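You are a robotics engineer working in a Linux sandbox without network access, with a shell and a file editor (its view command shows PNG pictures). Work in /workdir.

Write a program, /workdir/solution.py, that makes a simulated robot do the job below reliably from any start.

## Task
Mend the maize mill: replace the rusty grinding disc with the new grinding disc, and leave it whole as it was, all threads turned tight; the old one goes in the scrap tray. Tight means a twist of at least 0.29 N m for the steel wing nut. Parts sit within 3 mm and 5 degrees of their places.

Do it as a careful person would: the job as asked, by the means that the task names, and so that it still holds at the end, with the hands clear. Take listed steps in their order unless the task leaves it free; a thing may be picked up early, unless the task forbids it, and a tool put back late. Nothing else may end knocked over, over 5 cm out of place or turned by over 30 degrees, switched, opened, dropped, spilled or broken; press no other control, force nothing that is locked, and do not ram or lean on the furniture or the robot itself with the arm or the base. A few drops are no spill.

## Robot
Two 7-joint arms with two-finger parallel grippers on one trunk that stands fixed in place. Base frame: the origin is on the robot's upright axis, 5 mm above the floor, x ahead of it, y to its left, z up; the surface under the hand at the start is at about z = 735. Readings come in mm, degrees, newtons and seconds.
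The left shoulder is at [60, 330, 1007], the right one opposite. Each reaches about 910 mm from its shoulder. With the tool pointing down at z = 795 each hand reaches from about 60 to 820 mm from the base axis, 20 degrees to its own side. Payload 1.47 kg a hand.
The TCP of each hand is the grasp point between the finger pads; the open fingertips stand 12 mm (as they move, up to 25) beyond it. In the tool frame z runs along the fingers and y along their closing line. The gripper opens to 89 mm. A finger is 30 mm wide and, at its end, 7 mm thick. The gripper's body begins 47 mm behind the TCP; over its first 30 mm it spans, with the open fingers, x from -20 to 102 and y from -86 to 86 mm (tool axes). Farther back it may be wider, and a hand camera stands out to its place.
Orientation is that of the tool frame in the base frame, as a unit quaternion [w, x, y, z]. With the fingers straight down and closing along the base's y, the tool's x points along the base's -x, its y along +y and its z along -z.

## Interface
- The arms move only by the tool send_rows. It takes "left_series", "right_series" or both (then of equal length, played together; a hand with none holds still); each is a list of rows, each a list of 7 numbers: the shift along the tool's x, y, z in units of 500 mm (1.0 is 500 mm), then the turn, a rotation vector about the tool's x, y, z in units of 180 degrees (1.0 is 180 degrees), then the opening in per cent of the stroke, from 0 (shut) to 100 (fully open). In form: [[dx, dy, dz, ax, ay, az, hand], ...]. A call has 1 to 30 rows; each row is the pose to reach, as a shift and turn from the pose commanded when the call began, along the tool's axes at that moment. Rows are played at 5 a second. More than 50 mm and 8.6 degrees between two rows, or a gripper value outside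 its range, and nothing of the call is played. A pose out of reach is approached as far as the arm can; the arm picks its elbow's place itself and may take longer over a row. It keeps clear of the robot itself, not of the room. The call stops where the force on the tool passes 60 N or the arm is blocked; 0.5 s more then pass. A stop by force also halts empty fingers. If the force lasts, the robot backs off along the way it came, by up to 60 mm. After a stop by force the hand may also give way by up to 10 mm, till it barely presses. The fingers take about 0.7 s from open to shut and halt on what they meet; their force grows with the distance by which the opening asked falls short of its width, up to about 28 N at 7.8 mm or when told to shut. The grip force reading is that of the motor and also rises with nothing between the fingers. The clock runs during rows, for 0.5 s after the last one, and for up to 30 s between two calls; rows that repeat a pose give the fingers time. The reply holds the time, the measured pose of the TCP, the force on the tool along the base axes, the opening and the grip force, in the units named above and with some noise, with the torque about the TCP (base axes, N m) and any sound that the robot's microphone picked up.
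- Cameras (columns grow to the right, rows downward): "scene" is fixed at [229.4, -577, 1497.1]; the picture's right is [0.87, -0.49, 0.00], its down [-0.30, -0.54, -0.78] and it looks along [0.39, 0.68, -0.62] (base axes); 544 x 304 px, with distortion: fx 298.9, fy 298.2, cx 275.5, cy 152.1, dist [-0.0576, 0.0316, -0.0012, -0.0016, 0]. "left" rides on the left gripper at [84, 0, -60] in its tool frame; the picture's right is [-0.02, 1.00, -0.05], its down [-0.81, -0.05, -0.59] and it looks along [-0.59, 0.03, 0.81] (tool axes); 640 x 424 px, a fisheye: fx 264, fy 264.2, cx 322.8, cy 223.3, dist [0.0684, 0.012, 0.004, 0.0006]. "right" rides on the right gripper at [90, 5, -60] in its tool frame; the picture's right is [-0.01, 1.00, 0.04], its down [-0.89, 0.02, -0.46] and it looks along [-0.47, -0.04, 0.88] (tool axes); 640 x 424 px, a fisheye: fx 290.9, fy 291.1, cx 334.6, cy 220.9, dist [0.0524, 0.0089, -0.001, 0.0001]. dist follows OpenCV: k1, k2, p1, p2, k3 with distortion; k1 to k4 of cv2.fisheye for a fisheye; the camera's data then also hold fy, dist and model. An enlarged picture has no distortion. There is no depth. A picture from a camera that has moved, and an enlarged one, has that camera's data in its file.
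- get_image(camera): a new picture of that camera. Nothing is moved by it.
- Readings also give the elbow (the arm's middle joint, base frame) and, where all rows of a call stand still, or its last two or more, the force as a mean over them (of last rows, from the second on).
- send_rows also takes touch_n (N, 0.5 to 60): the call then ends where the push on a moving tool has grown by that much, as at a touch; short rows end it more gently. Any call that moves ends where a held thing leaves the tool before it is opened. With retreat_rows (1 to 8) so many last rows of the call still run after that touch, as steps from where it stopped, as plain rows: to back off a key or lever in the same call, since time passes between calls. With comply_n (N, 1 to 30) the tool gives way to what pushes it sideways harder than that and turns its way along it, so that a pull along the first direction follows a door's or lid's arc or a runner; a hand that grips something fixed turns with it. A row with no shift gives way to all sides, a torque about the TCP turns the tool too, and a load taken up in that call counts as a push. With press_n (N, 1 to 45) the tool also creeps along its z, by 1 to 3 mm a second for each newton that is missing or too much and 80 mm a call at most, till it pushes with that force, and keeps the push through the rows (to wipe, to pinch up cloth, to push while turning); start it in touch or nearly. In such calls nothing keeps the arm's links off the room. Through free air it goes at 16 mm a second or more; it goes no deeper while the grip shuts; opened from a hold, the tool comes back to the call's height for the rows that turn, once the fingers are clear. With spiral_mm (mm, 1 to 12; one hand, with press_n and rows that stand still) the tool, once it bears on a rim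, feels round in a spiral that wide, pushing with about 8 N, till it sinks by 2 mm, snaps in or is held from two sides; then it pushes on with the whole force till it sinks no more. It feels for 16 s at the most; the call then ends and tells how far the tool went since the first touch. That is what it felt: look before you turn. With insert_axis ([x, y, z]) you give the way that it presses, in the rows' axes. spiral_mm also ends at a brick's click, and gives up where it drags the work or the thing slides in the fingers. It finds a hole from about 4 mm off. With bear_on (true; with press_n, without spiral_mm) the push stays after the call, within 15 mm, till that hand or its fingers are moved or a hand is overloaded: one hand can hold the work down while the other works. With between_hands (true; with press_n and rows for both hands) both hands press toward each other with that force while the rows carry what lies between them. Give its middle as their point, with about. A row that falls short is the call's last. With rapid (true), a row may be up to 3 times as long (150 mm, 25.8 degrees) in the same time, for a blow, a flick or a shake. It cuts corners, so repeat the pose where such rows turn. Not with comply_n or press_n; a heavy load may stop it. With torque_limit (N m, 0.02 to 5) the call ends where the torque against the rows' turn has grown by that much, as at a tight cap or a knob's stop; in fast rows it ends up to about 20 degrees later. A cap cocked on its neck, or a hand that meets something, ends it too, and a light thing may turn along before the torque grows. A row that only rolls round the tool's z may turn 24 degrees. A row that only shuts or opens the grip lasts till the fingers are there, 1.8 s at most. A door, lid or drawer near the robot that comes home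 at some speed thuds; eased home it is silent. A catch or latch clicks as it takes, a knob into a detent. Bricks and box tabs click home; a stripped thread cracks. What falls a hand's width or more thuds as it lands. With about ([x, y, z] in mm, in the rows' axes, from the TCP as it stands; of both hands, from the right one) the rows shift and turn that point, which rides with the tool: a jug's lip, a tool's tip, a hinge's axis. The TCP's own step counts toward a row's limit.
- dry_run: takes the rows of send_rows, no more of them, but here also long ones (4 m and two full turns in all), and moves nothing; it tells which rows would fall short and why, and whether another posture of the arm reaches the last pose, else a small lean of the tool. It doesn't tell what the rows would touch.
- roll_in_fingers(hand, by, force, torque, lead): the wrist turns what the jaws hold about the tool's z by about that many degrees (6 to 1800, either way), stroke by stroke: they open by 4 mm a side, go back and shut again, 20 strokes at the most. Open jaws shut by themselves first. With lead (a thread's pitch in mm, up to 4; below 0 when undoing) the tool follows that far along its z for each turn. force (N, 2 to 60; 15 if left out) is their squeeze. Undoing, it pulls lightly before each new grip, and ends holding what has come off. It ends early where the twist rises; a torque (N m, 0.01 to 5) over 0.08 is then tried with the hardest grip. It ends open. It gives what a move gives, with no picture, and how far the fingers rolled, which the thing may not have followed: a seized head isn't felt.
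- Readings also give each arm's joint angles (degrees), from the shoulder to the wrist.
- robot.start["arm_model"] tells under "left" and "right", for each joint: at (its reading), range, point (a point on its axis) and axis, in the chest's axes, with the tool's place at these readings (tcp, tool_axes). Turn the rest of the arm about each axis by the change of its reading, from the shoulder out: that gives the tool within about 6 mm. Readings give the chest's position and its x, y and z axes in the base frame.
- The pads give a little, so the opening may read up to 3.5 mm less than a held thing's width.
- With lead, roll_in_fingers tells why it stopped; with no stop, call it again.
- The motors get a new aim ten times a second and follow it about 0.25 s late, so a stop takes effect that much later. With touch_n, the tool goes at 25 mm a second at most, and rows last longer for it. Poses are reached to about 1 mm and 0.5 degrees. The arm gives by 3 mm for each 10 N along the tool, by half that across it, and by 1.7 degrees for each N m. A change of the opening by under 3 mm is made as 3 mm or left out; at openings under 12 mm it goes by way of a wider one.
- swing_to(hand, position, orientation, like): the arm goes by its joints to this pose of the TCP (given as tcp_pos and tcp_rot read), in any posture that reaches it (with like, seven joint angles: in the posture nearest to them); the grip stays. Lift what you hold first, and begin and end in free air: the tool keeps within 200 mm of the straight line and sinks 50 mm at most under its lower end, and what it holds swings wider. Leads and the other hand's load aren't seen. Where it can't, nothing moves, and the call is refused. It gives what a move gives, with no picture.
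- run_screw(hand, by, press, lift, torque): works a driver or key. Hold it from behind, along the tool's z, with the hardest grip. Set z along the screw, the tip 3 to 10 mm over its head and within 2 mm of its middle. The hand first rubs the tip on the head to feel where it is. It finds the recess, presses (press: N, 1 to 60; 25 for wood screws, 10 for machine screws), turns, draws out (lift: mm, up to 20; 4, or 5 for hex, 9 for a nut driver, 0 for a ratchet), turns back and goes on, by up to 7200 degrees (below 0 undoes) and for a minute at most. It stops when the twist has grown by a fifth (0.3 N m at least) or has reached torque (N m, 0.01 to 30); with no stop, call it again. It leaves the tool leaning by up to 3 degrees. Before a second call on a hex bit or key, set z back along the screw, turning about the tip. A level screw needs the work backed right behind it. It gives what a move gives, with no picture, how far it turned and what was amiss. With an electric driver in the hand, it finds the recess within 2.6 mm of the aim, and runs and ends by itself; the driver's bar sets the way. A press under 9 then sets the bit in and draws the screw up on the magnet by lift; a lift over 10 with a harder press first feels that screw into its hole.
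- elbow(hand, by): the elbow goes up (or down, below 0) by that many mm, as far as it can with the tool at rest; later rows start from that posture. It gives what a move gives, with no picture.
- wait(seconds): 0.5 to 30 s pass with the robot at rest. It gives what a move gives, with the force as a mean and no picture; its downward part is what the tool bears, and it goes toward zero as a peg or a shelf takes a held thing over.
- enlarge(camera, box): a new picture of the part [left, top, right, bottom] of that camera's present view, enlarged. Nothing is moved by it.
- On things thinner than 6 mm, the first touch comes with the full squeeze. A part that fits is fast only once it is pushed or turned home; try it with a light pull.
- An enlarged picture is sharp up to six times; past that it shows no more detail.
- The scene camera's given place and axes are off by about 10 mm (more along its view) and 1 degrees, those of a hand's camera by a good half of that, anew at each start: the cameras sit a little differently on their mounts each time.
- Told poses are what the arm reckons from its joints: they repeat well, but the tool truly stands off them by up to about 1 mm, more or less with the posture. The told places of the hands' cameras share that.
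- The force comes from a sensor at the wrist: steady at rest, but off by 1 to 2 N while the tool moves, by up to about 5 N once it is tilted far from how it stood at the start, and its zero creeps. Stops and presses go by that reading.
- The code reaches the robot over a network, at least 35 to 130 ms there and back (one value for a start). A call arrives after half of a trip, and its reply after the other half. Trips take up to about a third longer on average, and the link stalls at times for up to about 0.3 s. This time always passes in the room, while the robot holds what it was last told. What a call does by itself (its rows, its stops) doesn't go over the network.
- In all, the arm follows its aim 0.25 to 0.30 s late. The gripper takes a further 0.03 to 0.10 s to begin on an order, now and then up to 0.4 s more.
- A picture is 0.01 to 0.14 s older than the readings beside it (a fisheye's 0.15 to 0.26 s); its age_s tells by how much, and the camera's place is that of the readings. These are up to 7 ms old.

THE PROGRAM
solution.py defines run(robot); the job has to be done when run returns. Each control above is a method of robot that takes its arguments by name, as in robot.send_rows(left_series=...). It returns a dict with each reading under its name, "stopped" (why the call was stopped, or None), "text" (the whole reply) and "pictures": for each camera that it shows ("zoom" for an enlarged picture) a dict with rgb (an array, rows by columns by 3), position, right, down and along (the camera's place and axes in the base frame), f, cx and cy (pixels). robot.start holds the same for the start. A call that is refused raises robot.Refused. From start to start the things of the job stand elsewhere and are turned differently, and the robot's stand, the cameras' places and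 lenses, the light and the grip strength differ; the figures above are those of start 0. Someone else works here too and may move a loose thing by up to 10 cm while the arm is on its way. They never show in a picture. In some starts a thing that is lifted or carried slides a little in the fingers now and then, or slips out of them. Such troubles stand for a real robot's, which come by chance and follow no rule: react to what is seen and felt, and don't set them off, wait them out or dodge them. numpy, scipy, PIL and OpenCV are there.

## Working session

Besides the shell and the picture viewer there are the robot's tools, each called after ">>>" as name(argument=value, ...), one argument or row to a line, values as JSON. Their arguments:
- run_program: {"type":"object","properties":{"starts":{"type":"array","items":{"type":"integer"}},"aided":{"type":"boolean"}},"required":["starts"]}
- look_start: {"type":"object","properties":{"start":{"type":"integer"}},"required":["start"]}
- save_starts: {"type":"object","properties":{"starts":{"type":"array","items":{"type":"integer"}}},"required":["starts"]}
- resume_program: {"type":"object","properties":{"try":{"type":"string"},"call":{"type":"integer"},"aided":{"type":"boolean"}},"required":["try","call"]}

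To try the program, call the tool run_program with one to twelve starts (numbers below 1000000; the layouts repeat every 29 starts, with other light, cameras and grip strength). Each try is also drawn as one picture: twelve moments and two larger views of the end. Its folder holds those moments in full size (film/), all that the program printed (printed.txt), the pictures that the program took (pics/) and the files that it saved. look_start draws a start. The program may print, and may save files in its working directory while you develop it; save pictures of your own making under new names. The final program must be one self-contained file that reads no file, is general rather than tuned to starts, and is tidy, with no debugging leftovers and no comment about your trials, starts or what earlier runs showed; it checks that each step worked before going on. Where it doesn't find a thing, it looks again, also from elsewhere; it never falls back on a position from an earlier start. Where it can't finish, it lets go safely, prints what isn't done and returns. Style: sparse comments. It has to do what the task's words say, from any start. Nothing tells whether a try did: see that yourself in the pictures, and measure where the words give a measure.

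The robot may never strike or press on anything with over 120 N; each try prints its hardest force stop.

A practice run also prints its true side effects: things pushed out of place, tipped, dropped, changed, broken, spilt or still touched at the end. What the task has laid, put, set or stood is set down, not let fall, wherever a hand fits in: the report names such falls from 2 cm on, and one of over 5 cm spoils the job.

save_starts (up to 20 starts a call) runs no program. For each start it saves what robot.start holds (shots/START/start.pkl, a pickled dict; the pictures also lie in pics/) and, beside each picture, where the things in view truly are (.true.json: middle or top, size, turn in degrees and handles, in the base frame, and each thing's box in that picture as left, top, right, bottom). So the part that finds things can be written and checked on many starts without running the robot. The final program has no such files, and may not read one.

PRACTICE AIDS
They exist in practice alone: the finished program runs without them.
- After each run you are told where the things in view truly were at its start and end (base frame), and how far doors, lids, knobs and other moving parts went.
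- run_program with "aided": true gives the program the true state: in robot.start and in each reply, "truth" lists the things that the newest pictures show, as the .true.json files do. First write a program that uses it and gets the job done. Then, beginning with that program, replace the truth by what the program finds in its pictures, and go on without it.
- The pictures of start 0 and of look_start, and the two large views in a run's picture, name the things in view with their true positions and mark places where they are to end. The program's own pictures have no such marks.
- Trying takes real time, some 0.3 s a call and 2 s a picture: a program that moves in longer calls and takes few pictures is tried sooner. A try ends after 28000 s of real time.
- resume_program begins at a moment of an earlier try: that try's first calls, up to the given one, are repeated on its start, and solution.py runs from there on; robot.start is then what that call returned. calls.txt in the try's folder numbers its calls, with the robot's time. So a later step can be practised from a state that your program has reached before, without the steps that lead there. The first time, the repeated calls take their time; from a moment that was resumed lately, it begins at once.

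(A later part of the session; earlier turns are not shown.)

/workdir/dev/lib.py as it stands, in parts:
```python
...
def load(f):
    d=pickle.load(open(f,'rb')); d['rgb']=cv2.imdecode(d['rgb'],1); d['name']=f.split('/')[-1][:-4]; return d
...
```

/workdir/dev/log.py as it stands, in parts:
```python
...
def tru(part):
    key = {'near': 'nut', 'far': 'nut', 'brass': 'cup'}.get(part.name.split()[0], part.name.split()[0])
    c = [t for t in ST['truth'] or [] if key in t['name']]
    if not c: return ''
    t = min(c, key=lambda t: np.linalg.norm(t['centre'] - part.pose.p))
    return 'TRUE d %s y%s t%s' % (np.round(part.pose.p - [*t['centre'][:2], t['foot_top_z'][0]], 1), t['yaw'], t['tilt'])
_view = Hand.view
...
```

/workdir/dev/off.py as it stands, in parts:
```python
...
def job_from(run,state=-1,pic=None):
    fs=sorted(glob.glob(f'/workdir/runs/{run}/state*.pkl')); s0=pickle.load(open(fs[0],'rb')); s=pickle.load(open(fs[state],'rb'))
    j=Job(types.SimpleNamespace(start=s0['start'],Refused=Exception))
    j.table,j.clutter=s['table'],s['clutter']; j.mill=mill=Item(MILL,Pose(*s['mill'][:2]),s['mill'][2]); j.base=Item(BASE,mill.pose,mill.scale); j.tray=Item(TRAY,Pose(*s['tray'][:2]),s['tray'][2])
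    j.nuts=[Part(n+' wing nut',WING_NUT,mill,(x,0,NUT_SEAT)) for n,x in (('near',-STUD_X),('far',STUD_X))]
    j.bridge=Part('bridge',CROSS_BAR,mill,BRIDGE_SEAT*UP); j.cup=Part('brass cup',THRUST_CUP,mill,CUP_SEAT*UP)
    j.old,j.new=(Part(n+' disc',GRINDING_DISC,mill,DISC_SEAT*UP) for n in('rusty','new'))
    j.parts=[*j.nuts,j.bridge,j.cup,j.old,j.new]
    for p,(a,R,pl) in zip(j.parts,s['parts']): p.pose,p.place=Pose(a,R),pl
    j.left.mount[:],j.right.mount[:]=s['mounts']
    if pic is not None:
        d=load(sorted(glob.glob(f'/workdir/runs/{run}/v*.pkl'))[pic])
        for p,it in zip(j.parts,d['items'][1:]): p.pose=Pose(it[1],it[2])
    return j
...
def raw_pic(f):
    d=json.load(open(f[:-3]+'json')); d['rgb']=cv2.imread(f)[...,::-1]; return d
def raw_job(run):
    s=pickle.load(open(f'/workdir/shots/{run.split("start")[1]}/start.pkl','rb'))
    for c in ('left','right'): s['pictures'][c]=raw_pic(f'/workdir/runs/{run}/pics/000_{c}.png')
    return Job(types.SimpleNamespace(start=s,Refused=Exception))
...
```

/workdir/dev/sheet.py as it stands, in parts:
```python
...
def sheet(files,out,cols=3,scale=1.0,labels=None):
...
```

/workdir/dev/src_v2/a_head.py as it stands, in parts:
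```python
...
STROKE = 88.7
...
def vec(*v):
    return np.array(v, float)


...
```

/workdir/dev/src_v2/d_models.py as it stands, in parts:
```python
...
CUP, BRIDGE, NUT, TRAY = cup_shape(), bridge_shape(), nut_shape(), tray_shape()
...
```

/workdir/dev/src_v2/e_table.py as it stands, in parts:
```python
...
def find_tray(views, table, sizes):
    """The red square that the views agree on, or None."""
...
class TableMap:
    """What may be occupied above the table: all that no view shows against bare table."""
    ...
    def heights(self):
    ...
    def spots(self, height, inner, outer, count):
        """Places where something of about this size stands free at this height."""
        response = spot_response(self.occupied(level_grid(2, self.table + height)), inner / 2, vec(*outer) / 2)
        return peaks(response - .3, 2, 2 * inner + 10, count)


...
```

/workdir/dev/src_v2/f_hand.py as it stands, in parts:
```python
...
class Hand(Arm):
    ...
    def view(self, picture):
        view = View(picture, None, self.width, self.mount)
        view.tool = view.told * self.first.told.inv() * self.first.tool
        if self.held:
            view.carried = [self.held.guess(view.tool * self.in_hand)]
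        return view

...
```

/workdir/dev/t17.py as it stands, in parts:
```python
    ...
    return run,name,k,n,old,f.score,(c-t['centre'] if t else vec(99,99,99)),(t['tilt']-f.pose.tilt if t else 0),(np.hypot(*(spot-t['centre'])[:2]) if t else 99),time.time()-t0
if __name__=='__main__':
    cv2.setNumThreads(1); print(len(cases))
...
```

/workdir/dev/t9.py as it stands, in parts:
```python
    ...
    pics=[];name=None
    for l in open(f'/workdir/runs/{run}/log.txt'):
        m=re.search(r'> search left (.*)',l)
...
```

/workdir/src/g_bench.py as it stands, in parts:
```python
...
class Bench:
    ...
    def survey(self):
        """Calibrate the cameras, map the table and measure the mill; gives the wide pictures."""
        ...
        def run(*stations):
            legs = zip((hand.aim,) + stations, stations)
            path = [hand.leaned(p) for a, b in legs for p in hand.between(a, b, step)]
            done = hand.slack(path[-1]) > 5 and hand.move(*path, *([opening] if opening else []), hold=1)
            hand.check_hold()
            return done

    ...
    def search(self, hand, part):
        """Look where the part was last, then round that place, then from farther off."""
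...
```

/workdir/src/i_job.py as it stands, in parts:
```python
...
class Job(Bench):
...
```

```bash
cd /workdir/dev && cat > replay.py <<'EOF'
from off import *
import os,time,re
from multiprocessing import Pool
def recorded(run):
    if os.path.exists(f'/workdir/runs/{run}/log.txt'):
        s=pickle.load(open(sorted(glob.glob(f'/workdir/runs/{run}/state*.pkl'))[0],'rb'))['start']
        j=Job(types.SimpleNamespace(start=s,Refused=Exception)); P=[load(f) for f in sorted(glob.glob(f'/workdir/runs/{run}/v*.pkl'))[:21]]
        truth=[t for p in P[:19] for t in p['truth'] or []]
    else:
        j=raw_job(run); P=[raw_pic(f) for f in sorted(glob.glob(f'/workdir/runs/{run}/pics/*.png'))[3:24]]
        for k,p in enumerate(P): p['width']={1:10,2:45,6:10,7:45}.get(k,STROKE)
        truth=[t for f in glob.glob(f'/workdir/shots/{run.split("start")[1]}/pics/*.true.json') for t in json.load(open(f))['things']]
    return j,P,{t['name']:t for t in truth}
def replay(run):
    j,P,T=recorded(run); it=iter(P)
    def nxt(h):
        p=next(it); h.width=p['width']; return h.view(p)
    for h in (j.left,j.right):
        h.swing=h.move=lambda *a,**k: True
        h.look=h.zoom=lambda *a,h=h: nxt(h)
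    j.travel=lambda *a: None
    def feel(h): j.table=T['new grinding disc']['foot_top_z'][0]+.5
    j.feel_table=feel
    return j,T
RUNS=sorted({f.split('/')[3] for f in glob.glob('/workdir/runs/*/state*.pkl')}|{f.split('/')[3] for p in ('016','021') for f in glob.glob(f'/workdir/runs/{p}_*')})
RUNS=list({r.split('start')[1]:r for r in RUNS}.values())
EOF
cat > t21.py <<'EOF'
from replay import *
def go(run):
    try: j,T=replay(run)
    except Exception as e: return run+' skip '+repr(e)
    c=vec(*T['mill bridge']['centre'][:2]); out=[run]; fm=j.find_mill; M=[]; t0=time.time()
    def find(V):
        s=TableMap(V,j.table).spots(105,42,(62,72),14); d=[np.hypot(*(p-c)) for p in s]
        m=fm(V); M.append(m); out.append('spot #%d %2.0f'%(np.argmin(d),min(d))); out.append('coarse %.2f err %4.1f'%(m.score,np.hypot(*(m.pose.p[:2]-c))) if m else 'none'); return m
    j.find_mill=find
    try:
        V=j.survey(); out.append('fine %.2f err %.1f'%(j.mill.score or M[-1].score,np.hypot(*(j.mill.pose.p[:2]-c))))
        t=find_tray(V,j.table,range(132,170,6)); out.append('tray %.2f err %.0f size %.0f'%(t.score,np.hypot(*(t.pose.p-T['scrap']['top'])[:2]),t.scale*150) if t else 'NO TRAY')
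    except (Trouble,StopIteration) as e: out.append(repr(e))
    return ' '.join(out)+' %.0fs'%(time.time()-t0)
if __name__=='__main__':
    cv2.setNumThreads(1)
    for s in Pool(2).imap(go,[r for r in RUNS if len(sys.argv)<2 or re.search(sys.argv[1],r)]): print(s,flush=True)
EOF
OMP_NUM_THREADS=1 OPENBLAS_NUM_THREADS=1 timeout 570 python t21.py
```

```text
009_start16 spot #1 15 coarse 0.58 err  0.6 fine 0.63 err 0.2 tray 0.95 err 2 size 150 13s
009_start24 spot #0  8 coarse 0.53 err  0.2 fine 0.61 err 0.4 tray 0.96 err 1 size 156 13s
010_start39 spot #9 48 none spot #9 26 none Trouble('the mill was not found') 18s
010_start4 spot #0  7 coarse 0.56 err  0.2 fine 0.63 err 0.2 tray 0.95 err 1 size 162 12s
009_start7 spot #0 16 coarse 0.55 err  1.0 fine 0.62 err 0.7 tray 0.89 err 1 size 162 12s
010_start8 spot #4 28 none spot #1  8 coarse 0.52 err  1.9 StopIteration() 19s
012_start105 skip TypeError("'NoneType' object is not subscriptable")
010_start106 spot #1 17 coarse 0.54 err  0.4 fine 0.57 err 0.1 tray 0.93 err 1 size 156 12s
013_start109 skip TypeError("'NoneType' object is not subscriptable")
014_start112 spot #1 15 coarse 0.48 err  0.7 fine 0.55 err 0.6 tray 0.94 err 1 size 150 13s
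014_start115 spot #0 20 coarse 0.47 err  0.5 fine 0.57 err 0.3 tray 0.94 err 1 size 156 13s
014_start118 spot #1 15 coarse 0.51 err  0.7 fine 0.62 err 0.4 tray 0.94 err 2 size 162 12s
015_start116 spot #8 32 none spot #3  8 coarse 0.45 err  1.0 StopIteration() 19s
015_start117 spot #0  8 coarse 0.52 err  1.9 fine 0.59 err 0.9 tray 0.94 err 1 size 150 12s
015_start119 spot #0 18 coarse 0.52 err  0.5 fine 0.59 err 1.5 tray 0.95 err 1 size 138 13s
015_start121 spot #3  6 coarse 0.53 err  0.9 fine 0.60 err 0.5 tray 0.93 err 3 size 168 13s
015_start122 spot #2  9 coarse 0.49 err  0.6 fine 0.55 err 0.2 tray 0.91 err 1 size 150 13s
015_start125 spot #1  9 coarse 0.47 err  1.6 fine 0.56 err 1.8 tray 0.93 err 4 size 162 12s
015_start127 spot #1  7 coarse 0.51 err  1.5 fine 0.62 err 0.4 tray 0.92 err 1 size 162 12s
015_start128 spot #1  6 coarse 0.52 err  2.0 fine 0.58 err 1.7 tray 0.94 err 1 size 150 12s
015_start129 spot #2 28 none spot #1 11 coarse 0.45 err  1.0 StopIteration() 19s
015_start130 spot #0 15 coarse 0.52 err  1.3 fine 0.57 err 0.7 tray 0.95 err 2 size 144 12s
015_start131 spot #3  6 coarse 0.43 err  1.1 fine 0.55 err 0.7 tray 0.94 err 3 size 162 12s
015_start133 spot #2  8 coarse 0.53 err  0.1 fine 0.55 err 0.2 tray 0.97 err 3 size 144 12s
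016_start205 spot #0 15 coarse 0.52 err  0.7 fine 0.60 err 0.4 tray 0.95 err 2 size 162 12s
016_start208 spot #3 13 coarse 0.51 err  1.1 fine 0.58 err 0.4 tray 0.93 err 6 size 168 13s
016_start212 spot #1  9 coarse 0.42 err  2.2 fine 0.62 err 0.1 tray 0.95 err 2 size 162 12s
016_start217 spot #0 16 coarse 0.50 err  0.5 fine 0.60 err 1.7 tray 0.94 err 4 size 144 12s
016_start222 spot #0 17 coarse 0.49 err  2.8 fine 0.56 err 0.9 tray 0.93 err 0 size 156 12s
016_start223 spot #5 25 coarse 0.35 err 10.1 fine 0.58 err 0.6 tray 0.90 err 3 size 156 12s
016_start224 spot #3  8 coarse 0.58 err  1.1 fine 0.64 err 0.7 tray 0.95 err 1 size 156 12s
016_start226 spot #1 15 coarse 0.45 err  2.6 fine 0.55 err 0.8 tray 0.96 err 1 size 144 12s
016_start228 spot #1 13 coarse 0.46 err  1.2 fine 0.62 err 0.7 tray 0.95 err 1 size 150 12s
016_start229 spot #2 14 coarse 0.51 err  1.4 fine 0.55 err 0.6 tray 0.93 err 2 size 144 12s
016_start230 spot #4 27 coarse 0.31 err 11.6 Trouble('the mill could not be measured') 11s
016_start231 spot #1 16 coarse 0.46 err  2.3 fine 0.58 err 0.2 tray 0.95 err 1 size 156 12s
020_start20 spot #5  5 coarse 0.53 err  0.3 fine 0.61 err 0.5 tray 0.91 err 1 size 156 12s
020_start23 spot #2  9 coarse 0.56 err  0.5 fine 0.63 err 0.7 tray 0.96 err 1 size 144 13s
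020_start26 spot #2 11 coarse 0.49 err  1.2 fine 0.56 err 1.0 tray 0.92 err 2 size 144 13s
020_start9 spot #1  7 coarse 0.54 err  1.2 fine 0.59 err 0.9 tray 0.95 err 2 size 162 12s
020_start14 spot #0 14 coarse 0.54 err  1.6 fine 0.61 err 0.8 tray 0.96 err 2 size 144 12s
020_start3 spot #0 14 coarse 0.55 err  1.0 fine 0.60 err 0.3 tray 0.88 err 2 size 138 12s
021_start300 spot #9 31 coarse 0.32 err 21.5 Trouble('the mill could not be measured') 11s
021_start301 spot #2  9 coarse 0.52 err  2.3 fine 0.58 err 0.9 tray 0.93 err 5 size 168 12s
021_start302 spot #0  4 coarse 0.54 err  1.8 fine 0.59 err 1.4 tray 0.94 err 3 size 150 12s
021_start303 spot #1 13 coarse 0.46 err  3.7 fine 0.60 err 0.6 tray 0.89 err 2 size 144 12s
021_start304 spot #0 16 coarse 0.52 err  0.0 fine 0.61 err 0.1 tray 0.95 err 2 size 144 12s
021_start305 spot #5 25 coarse 0.31 err 16.5 Trouble('the mill could not be measured') 11s
021_start306 spot #1 10 coarse 0.48 err  1.3 fine 0.54 err 0.9 tray 0.97 err 2 size 150 13s
021_start307 spot #1  7 coarse 0.55 err  1.0 fine 0.60 err 0.9 tray 0.96 err 1 size 144 12s
021_start308 spot #1 17 coarse 0.47 err  2.6 fine 0.54 err 0.6 tray 0.96 err 3 size 156 12s
021_start309 spot #1 20 coarse 0.55 err  2.1 fine 0.62 err 1.4 tray 0.94 err 2 size 162 13s
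021_start310 spot #5 27 coarse 0.36 err 10.9 Trouble('the mill could not be measured') 11s
021_start311 spot #3 10 coarse 0.52 err  0.6 fine 0.62 err 0.6 tray 0.95 err 4 size 156 13s
```

```bash
cd /workdir/dev && cat > t22.py <<'EOF'
from replay import *
def wide(run):
    j,P,T=recorded(run); V=[j.right.first,j.left.first]
    for k,p in enumerate(P[:19]):
        h=j.right if k<5 else j.left; h.width=p['width']
        if p.get('model')=='fisheye': V.append(h.view(p))
    j.table=T['new grinding disc']['foot_top_z'][0]
    return j,V,T
if __name__=='__main__':
    j,V,T=wide(sys.argv[1]); M=TableMap(V,j.table); ims=[]
    for v,m in zip(V,M.masks):
        im=v.rgb[...,::-1].copy(); im[(m>0)&(np.indices(m.shape).sum(0)%5==0)]=(255,0,0); ims.append(im)
    H=M.heights(); ims.append(cv2.resize(cv2.applyColorMap(np.clip(H*.8,0,255).astype(np.uint8),cv2.COLORMAP_JET)[::-1,::-1],None,fx=1.75,fy=1.75,interpolation=0))
    sheet(ims,'s.jpg',3,.85)
EOF
python t22.py 021_start300; diff src_v1/e_table.py ../src/e_table.py | head -40
```

```text
14a15,19
> def cells_of(points):
>     cells = np.clip(np.round((points[..., :2] - CORNER) / CELL), 0, EXTENT / CELL - 1).astype(int)
>     return cells[..., 0], cells[..., 1]
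> 
> 
29,30c34,35
<     slope = np.linalg.norm(np.gradient(np.log(smooth + 35), axis=(0, 1)), axis=(0, 3))
<     labels, n = ndimage.label(ndimage.binary_opening((off < .07) & (slope < .04), iterations=2))
---
>     slope = np.linalg.norm(np.gradient(np.dstack([np.log(smooth + 35), 7 * shares]), axis=(0, 1)), axis=(0, 3))
>     labels, n = ndimage.label(ndimage.binary_opening((off < .04) & (slope < .04), iterations=2))
133c138
<         self.table, self.grown = table, {}
---
>         self.table, self.clutter, self.items, self.grown = table, clutter, items, {}
145,146c150
<         i, j = np.clip(np.round((points[:, :2] - CORNER) / CELL), 0, EXTENT / CELL - 1).astype(int).T
<         return self.grown[margin][i, j] - points[:, 2]
---
>         return self.grown[margin][cells_of(points)] - points[..., 2]
149a154,162
> 
>     def hits(self, points, shift):
>         """How many of the points meet something if they make this shift and then go straight up."""
>         paths = points + np.linspace(0, 1, 12)[:, None, None] * shift
>         low = self.depths(paths, 4) > 7
>         covered, near = low[-1].copy(), paths[low]
>         in_clutter = self.table + self.clutter[cells_of(near)] > near[:, 2] + 3
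>         low[low] = np.any([in_clutter] + [item.contains(near, 2) for item in self.items], 0)
>         return np.sum(low.any(0) | covered)
```

View /workdir/dev/s.jpg

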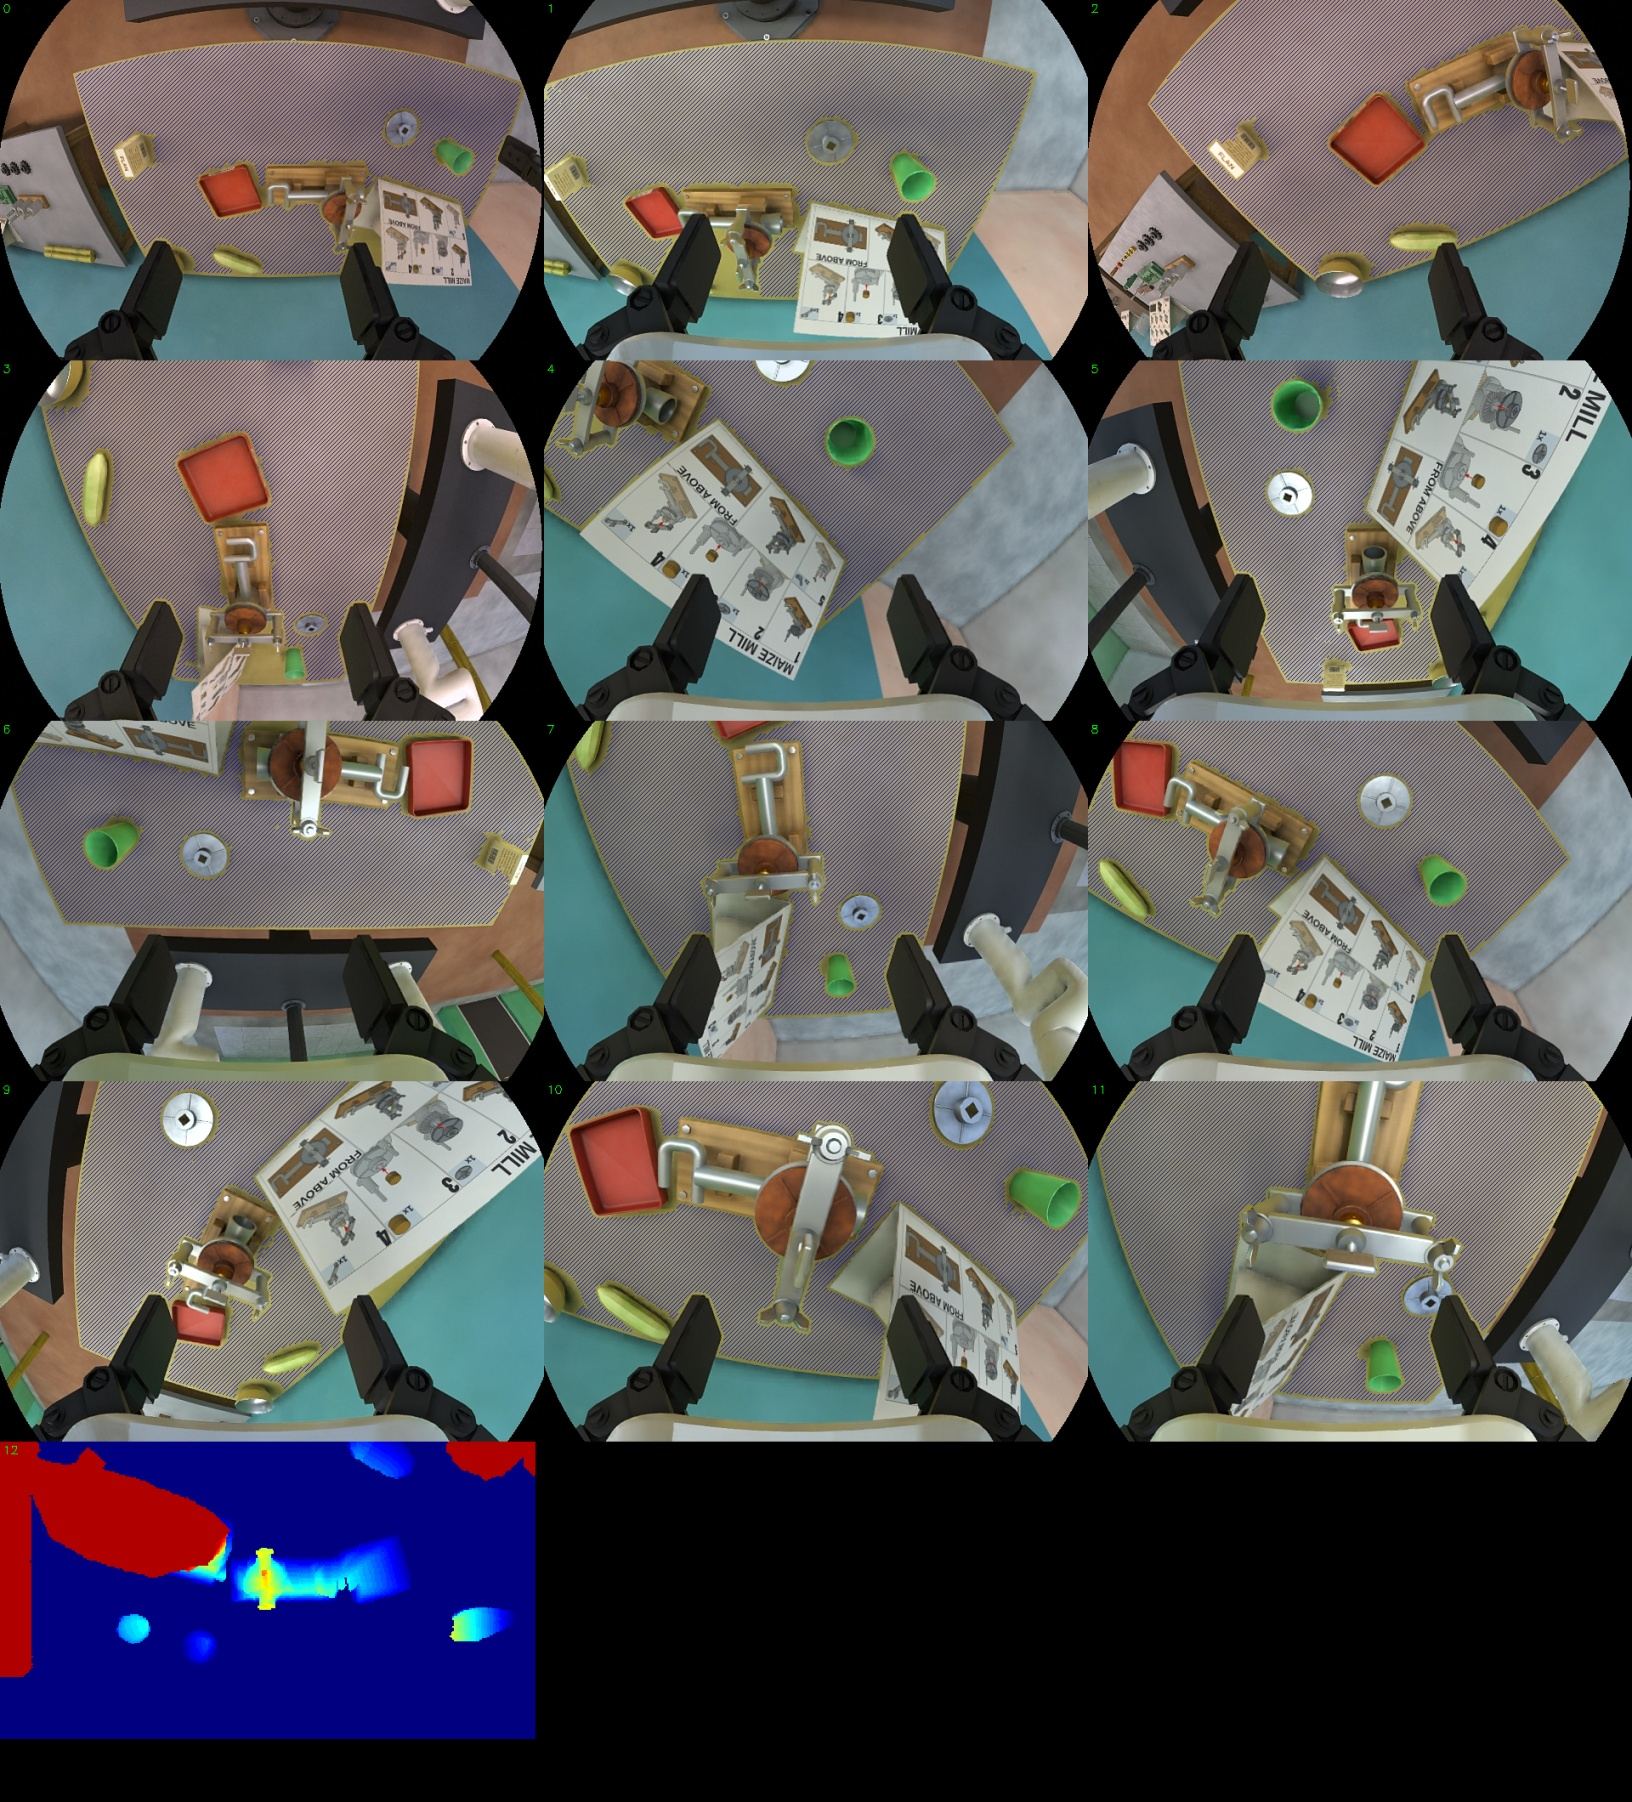

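```bash
cd /workdir; ls; ls dev src; wc -l src/*.py; cat src/a_head.py src/b_arm.py
```

```text
__pycache__
dev
pics
runs
shots
solution.py
src
start0
dev:
F
G.json
L
S
X.json
base.py
body.py
build.sh
cal.py
cal2.py
cal3.py
dbg.py
drop.py
ed.py
exp1.py
geo.py
geofit.py
lib.py
log.py
off.py
reach.py
replay.py
s.jpg
s2.jpg
sheet.py
solution_v1.py
solution_v2.py
src_v1
src_v2
summ.py
t1.py
t10.py
t11.py
t12.py
t13.py
t14.py
t15.py
t16.py
t17.py
t18.py
t19.py
t2.py
t20.py
t21.py
t22.py
t3.py
t4.py
t5.py
t6.py
t7.py
t8.py
t9.py
topple.py

src:
a_head.py
b_arm.py
c_vision.py
d_models.py
e_table.py
f_hand.py
g_bench.py
h_nuts.py
i_job.py
   88 src/a_head.py
  187 src/b_arm.py
  289 src/c_vision.py
  120 src/d_models.py
  166 src/e_table.py
  178 src/f_hand.py
  286 src/g_bench.py
   69 src/h_nuts.py
  380 src/i_job.py
 1763 total
"""Replace the rusty grinding disc of the maize mill.

Parts are found by fitting edge models to pictures from the hand cameras. The left hand
takes the mill apart and rebuilds it; the right hand serves the scrap tray.
Lengths are in mm, angles in degrees. Part dimensions are those of a mill of scale 1.
"""
from functools import lru_cache
from itertools import product
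from typing import NamedTuple

import cv2
import numpy as np
from scipy import ndimage
from scipy.spatial import ConvexHull
from scipy.spatial.transform import Rotation

UP = np.array([0., 0., 1.])
DOWN = np.diag([-1., 1., -1.])
STROKE = 88.7
POOR_FIT, FAIR_FIT, GOOD_FIT = .48, .53, .58


class Trouble(Exception):
    """A step did not work; it may be tried again."""


def vec(*v):
    return np.array(v, float)


def unit(v):
    return v / np.maximum(np.linalg.norm(v, axis=-1, keepdims=True), 1e-9)


def rot(v):
    return cv2.Rodrigues(np.radians(np.asarray(v, float)))[0]


def rotvec(R):
    return np.degrees(Rotation.from_matrix(R).as_rotvec())


def rot_z(a):
    return rot([0, 0, a])


def heading(v):
    return float(np.degrees(np.arctan2(v[1], v[0])))


def wrap(a, period=360.):
    return (a + period / 2) % period - period / 2


class Pose:
    def __init__(self, p=(0, 0, 0), R=None):
        self.p = np.array(p, float)
        self.R = np.eye(3) if R is None else R

    def __mul__(self, other):
        return Pose(self.p + self.R @ other.p, self.R @ other.R)

    def __call__(self, points):
        return np.asarray(points, float) @ self.R.T + self.p

    def inv(self):
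        return Pose(-self.R.T @ self.p, self.R.T)

    def shifted(self, d):
        return Pose(self.p + d, self.R)

    def raised(self, h):
        return self.shifted(h * UP)

    def at_height(self, z):
        return self.raised(z - self.p[2])

    @property
    def yaw(self):
        return heading(self.R[:, 0])

    @property
    def tilt(self):
        return float(np.degrees(np.arccos(np.clip(self.R[2, 2], -1, 1))))


def upright(p, yaw):
    return Pose(p, rot_z(yaw))


# ---------------------------------------------------------------- arms

UPPER_ARM, FOREARM = 297.7, 351.1


def tip_reach(width):
    """How far the fingertips stand beyond the TCP at this opening."""
    return float(np.sqrt(55 ** 2 - (35.47 - (STROKE - width) / 2) ** 2) - 30.04)


def tool_rotation(yaw, lean=(0, 0, 0)):
    return rot(lean) @ rot_z(yaw) @ DOWN


def split_rotation(R):
    """Yaw and lean (a level rotation vector) of a tool rotation."""
    axis = vec(R[1, 2], -R[0, 2], 0)
    lean = unit(axis) * np.degrees(np.arctan2(np.linalg.norm(axis), -R[2, 2]))
    return heading((rot(-lean) @ R @ DOWN)[:, 0]), lean


@lru_cache(None)
def hand_outline(width):
    """Points on the underside of fingers, links, body, camera and wrist, in the tool frame."""
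    tip, y = tip_reach(width), width / 2
    patches = [(-15, 15, y, y + 7, tip), (-9, 9, y + 7, y + 15, tip - 12), (-18, 18, y, y + 26, tip - 38),
               (-20, 20, 0, max(y + 42, 68), -47), (-37, 37, 0, 50, -65), (30, 104, 0, 18, -47),
               (-57, -37, 0, 25, -85), (-45, 45, 0, 45, -150)]
    half = np.array([(x, y, z) for x0, x1, y0, y1, z in patches for x in np.linspace(x0, x1, int((x1 - x0) / 12) + 2)
                     for y in np.linspace(y0, y1, int((y1 - y0) / 12) + 2)])
    return np.vstack([half, half * (1, -1, 1)])


class Arm:
    """aim is the pose last commanded, as far as it is known; pose is the measured one."""

    def __init__(self, robot, side):
        self.robot, self.side = robot, side
        self.sign = 1 if side == 'left' else -1
        self.shoulder = vec(*robot.start['arm_model'][side]['point'][0]) + robot.start['chest position']
        self.read(robot.start)
        self.aim = self.pose
        self.opening = self.width

    def read(self, reply):
        w, x, y, z = reply[self.side + '_tcp_rot']
        self.pose = Pose(reply[self.side + '_tcp_pos'], Rotation.from_quat([x, y, z, w]).as_matrix())
        width = reply[self.side + '_grip_width']
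        self.width = STROKE if width > STROKE - 1.2 else width
        self.force = vec(*reply[self.side + '_ft_force'])
        self.moment = vec(*reply[self.side + '_moment'])
        self.joints = reply[self.side + '_joint angles']
        self.elbow = vec(*reply[self.side + '_elbow'])
        self.stopped, self.text = reply['stopped'], reply['text']

    def bearing(self, p):
        return heading(p - self.shoulder)

    def middle_yaw(self, p):
        """The tool's yaw at which the last joint is in the middle of its range."""
        return self.bearing(p) + 180 * self.sign

    def wrist_turn(self, pose):
        return wrap(split_rotation(pose.R)[0] - self.middle_yaw(pose.p))

    def over(self, p, wrist_turn):
        return Pose(p, tool_rotation(self.middle_yaw(vec(*p)) + wrist_turn))

    def wrist(self, pose):
        z = pose.R[:, 2]
        flange = pose.p - 246.8 * z
        out = flange - self.shoulder
        return flange - 76 * unit(out - z * (out @ z))

    def slack(self, pose):
        """Arm length to spare at this pose."""
        return UPPER_ARM + FOREARM - float(np.linalg.norm(self.wrist(pose) - self.shoulder))

    def cramped(self, pose):
        """The wrist would be close to a shoulder, or bent backward."""
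        line = self.wrist(pose) - self.shoulder
        length, side = np.linalg.norm(line), unit(np.cross(UP, line))
        if min(length, np.linalg.norm(self.wrist(pose) - self.shoulder * (1, -1, 1))) < 230:
            return True
        dip = np.degrees(np.arccos(min(1, (length ** 2 + FOREARM ** 2 - UPPER_ARM ** 2) / (2 * length * FOREARM)))) + 13
        return np.cross(rot(side * dip) @ unit(line), pose.R[:, 2]) @ side < .1

    def outward(self, p):
        """Axis about which a lean of the tool gains reach."""
        return rot_z(self.bearing(p)) @ (0, -1, 0)

    def leaned(self, pose, slack=10):
        """The pose, leaned as much as it takes to reach it."""
        for _ in range(40):
            if self.slack(pose) < slack:
                pose = Pose(pose.p, rot(self.outward(pose.p)) @ pose.R)
        return pose

    def forearm(self, pose):
        """Points on the underside of the forearm, with the elbow up."""
        wrist = self.wrist(pose)
        line = wrist + np.arange(-40, 161, 20)[:, None] * unit(self.shoulder - wrist) - 55 * UP
        return np.vstack([line + d * self.outward(pose.p) for d in (-40, -20, 0, 20, 40)])

    def between(self, a, b, step=45., turn=8.):
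        """Poses from a to b, turning the way the last joint allows."""
        (_, la), (_, lb) = split_rotation(a.R), split_rotation(b.R)
        ya, yb = (self.middle_yaw(c.p) + self.wrist_turn(c) for c in (a, b))
        n = max(np.linalg.norm(b.p - a.p) / step, (abs(yb - ya) + np.linalg.norm(lb - la)) / turn, 1)
        ts = np.linspace(0, 1, int(np.ceil(n - 1e-6)) + 1)[1:]
        return [Pose(a.p + t * (b.p - a.p), tool_rotation(ya + t * (yb - ya), la + t * (lb - la))) for t in ts]

    def play(self, steps, **options):
        """Run through poses and openings; False if the motion was stopped or fell short."""
        for first in range(0, len(steps), 30):
            back, pose, rows = self.aim.inv(), self.aim, []
            for step in steps[first:first + 30]:
                if isinstance(step, Pose):
                    pose = step
                else:
                    self.opening = float(np.clip(step, 0, STROKE))
                d = back * pose
                row = np.r_[d.p / 500, rotvec(d.R) / 180, 100 * self.opening / STROKE]
                rows.append([round(float(v), 7) for v in row])
            self.read(self.robot.send_rows(**{self.side + '_series': rows}, **options))
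            failed = self.stopped or 'out of reach' in self.text
            self.aim = self.pose if failed or 'press_n' in options or 'comply_n' in options else pose
            if failed:
                return False
        return True

    def move(self, *goals, step=45., turn=8., hold=0, **options):
        steps, last = [], self.aim
        for goal in goals:
            if isinstance(goal, Pose):
                steps += self.between(last, goal, step, turn)
                last = goal
            else:
                steps.append(goal)
        return self.play(steps + [last] * hold, **options)

    def settle(self, goal, within=.4):
        """Go to a nearby pose in free air, correcting for what the arm misses it by."""
        for _ in range(3):
            if np.linalg.norm(self.pose.p - goal.p) > within or np.linalg.norm(rotvec(self.pose.R.T @ goal.R)) > within:
                self.aim = self.pose
                self.move(goal, step=10, turn=5, hold=1)
        self.aim = self.pose

    def jaws(self, opening):
        self.play([opening])
        return self.width

    @property
    def wound_up(self):
        """Upper arm or forearm have rolled far round, which costs reach."""
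        return abs(self.joints[2]) > 80 or abs(self.joints[4]) > 110

    @property
    def stretched(self):
        return self.joints[3] < 35

    def swing(self, goal):
        """Go by the joints to a pose high in free air, arriving in the plain posture with the elbow up."""
        x, y, z, w = Rotation.from_matrix(goal.R).as_quat().tolist()
        like = [-self.sign * self.bearing(goal.p), 0, 0, 88, 0, 90, self.sign * self.wrist_turn(goal)]
        try:
            self.read(self.robot.swing_to(hand=self.side, position=goal.p.tolist(), orientation=[w, x, y, z],
                                          like=like))
            self.aim = self.pose
        except self.robot.Refused:
            pass
        self.move(goal, hold=1)

    def raise_elbow(self):
        axis = unit(self.wrist(self.pose) - self.shoulder)
        out = self.elbow - self.shoulder
        out -= axis * (out @ axis)
        missing = np.linalg.norm(out) * np.hypot(*axis[:2]) - out[2]
        if missing > .1 * np.linalg.norm(out) + 5:
            try:
                self.read(self.robot.elbow(hand=self.side, by=round(float(min(.9 * missing, 150)))))
                self.aim = self.pose
            except self.robot.Refused:
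                pass
```

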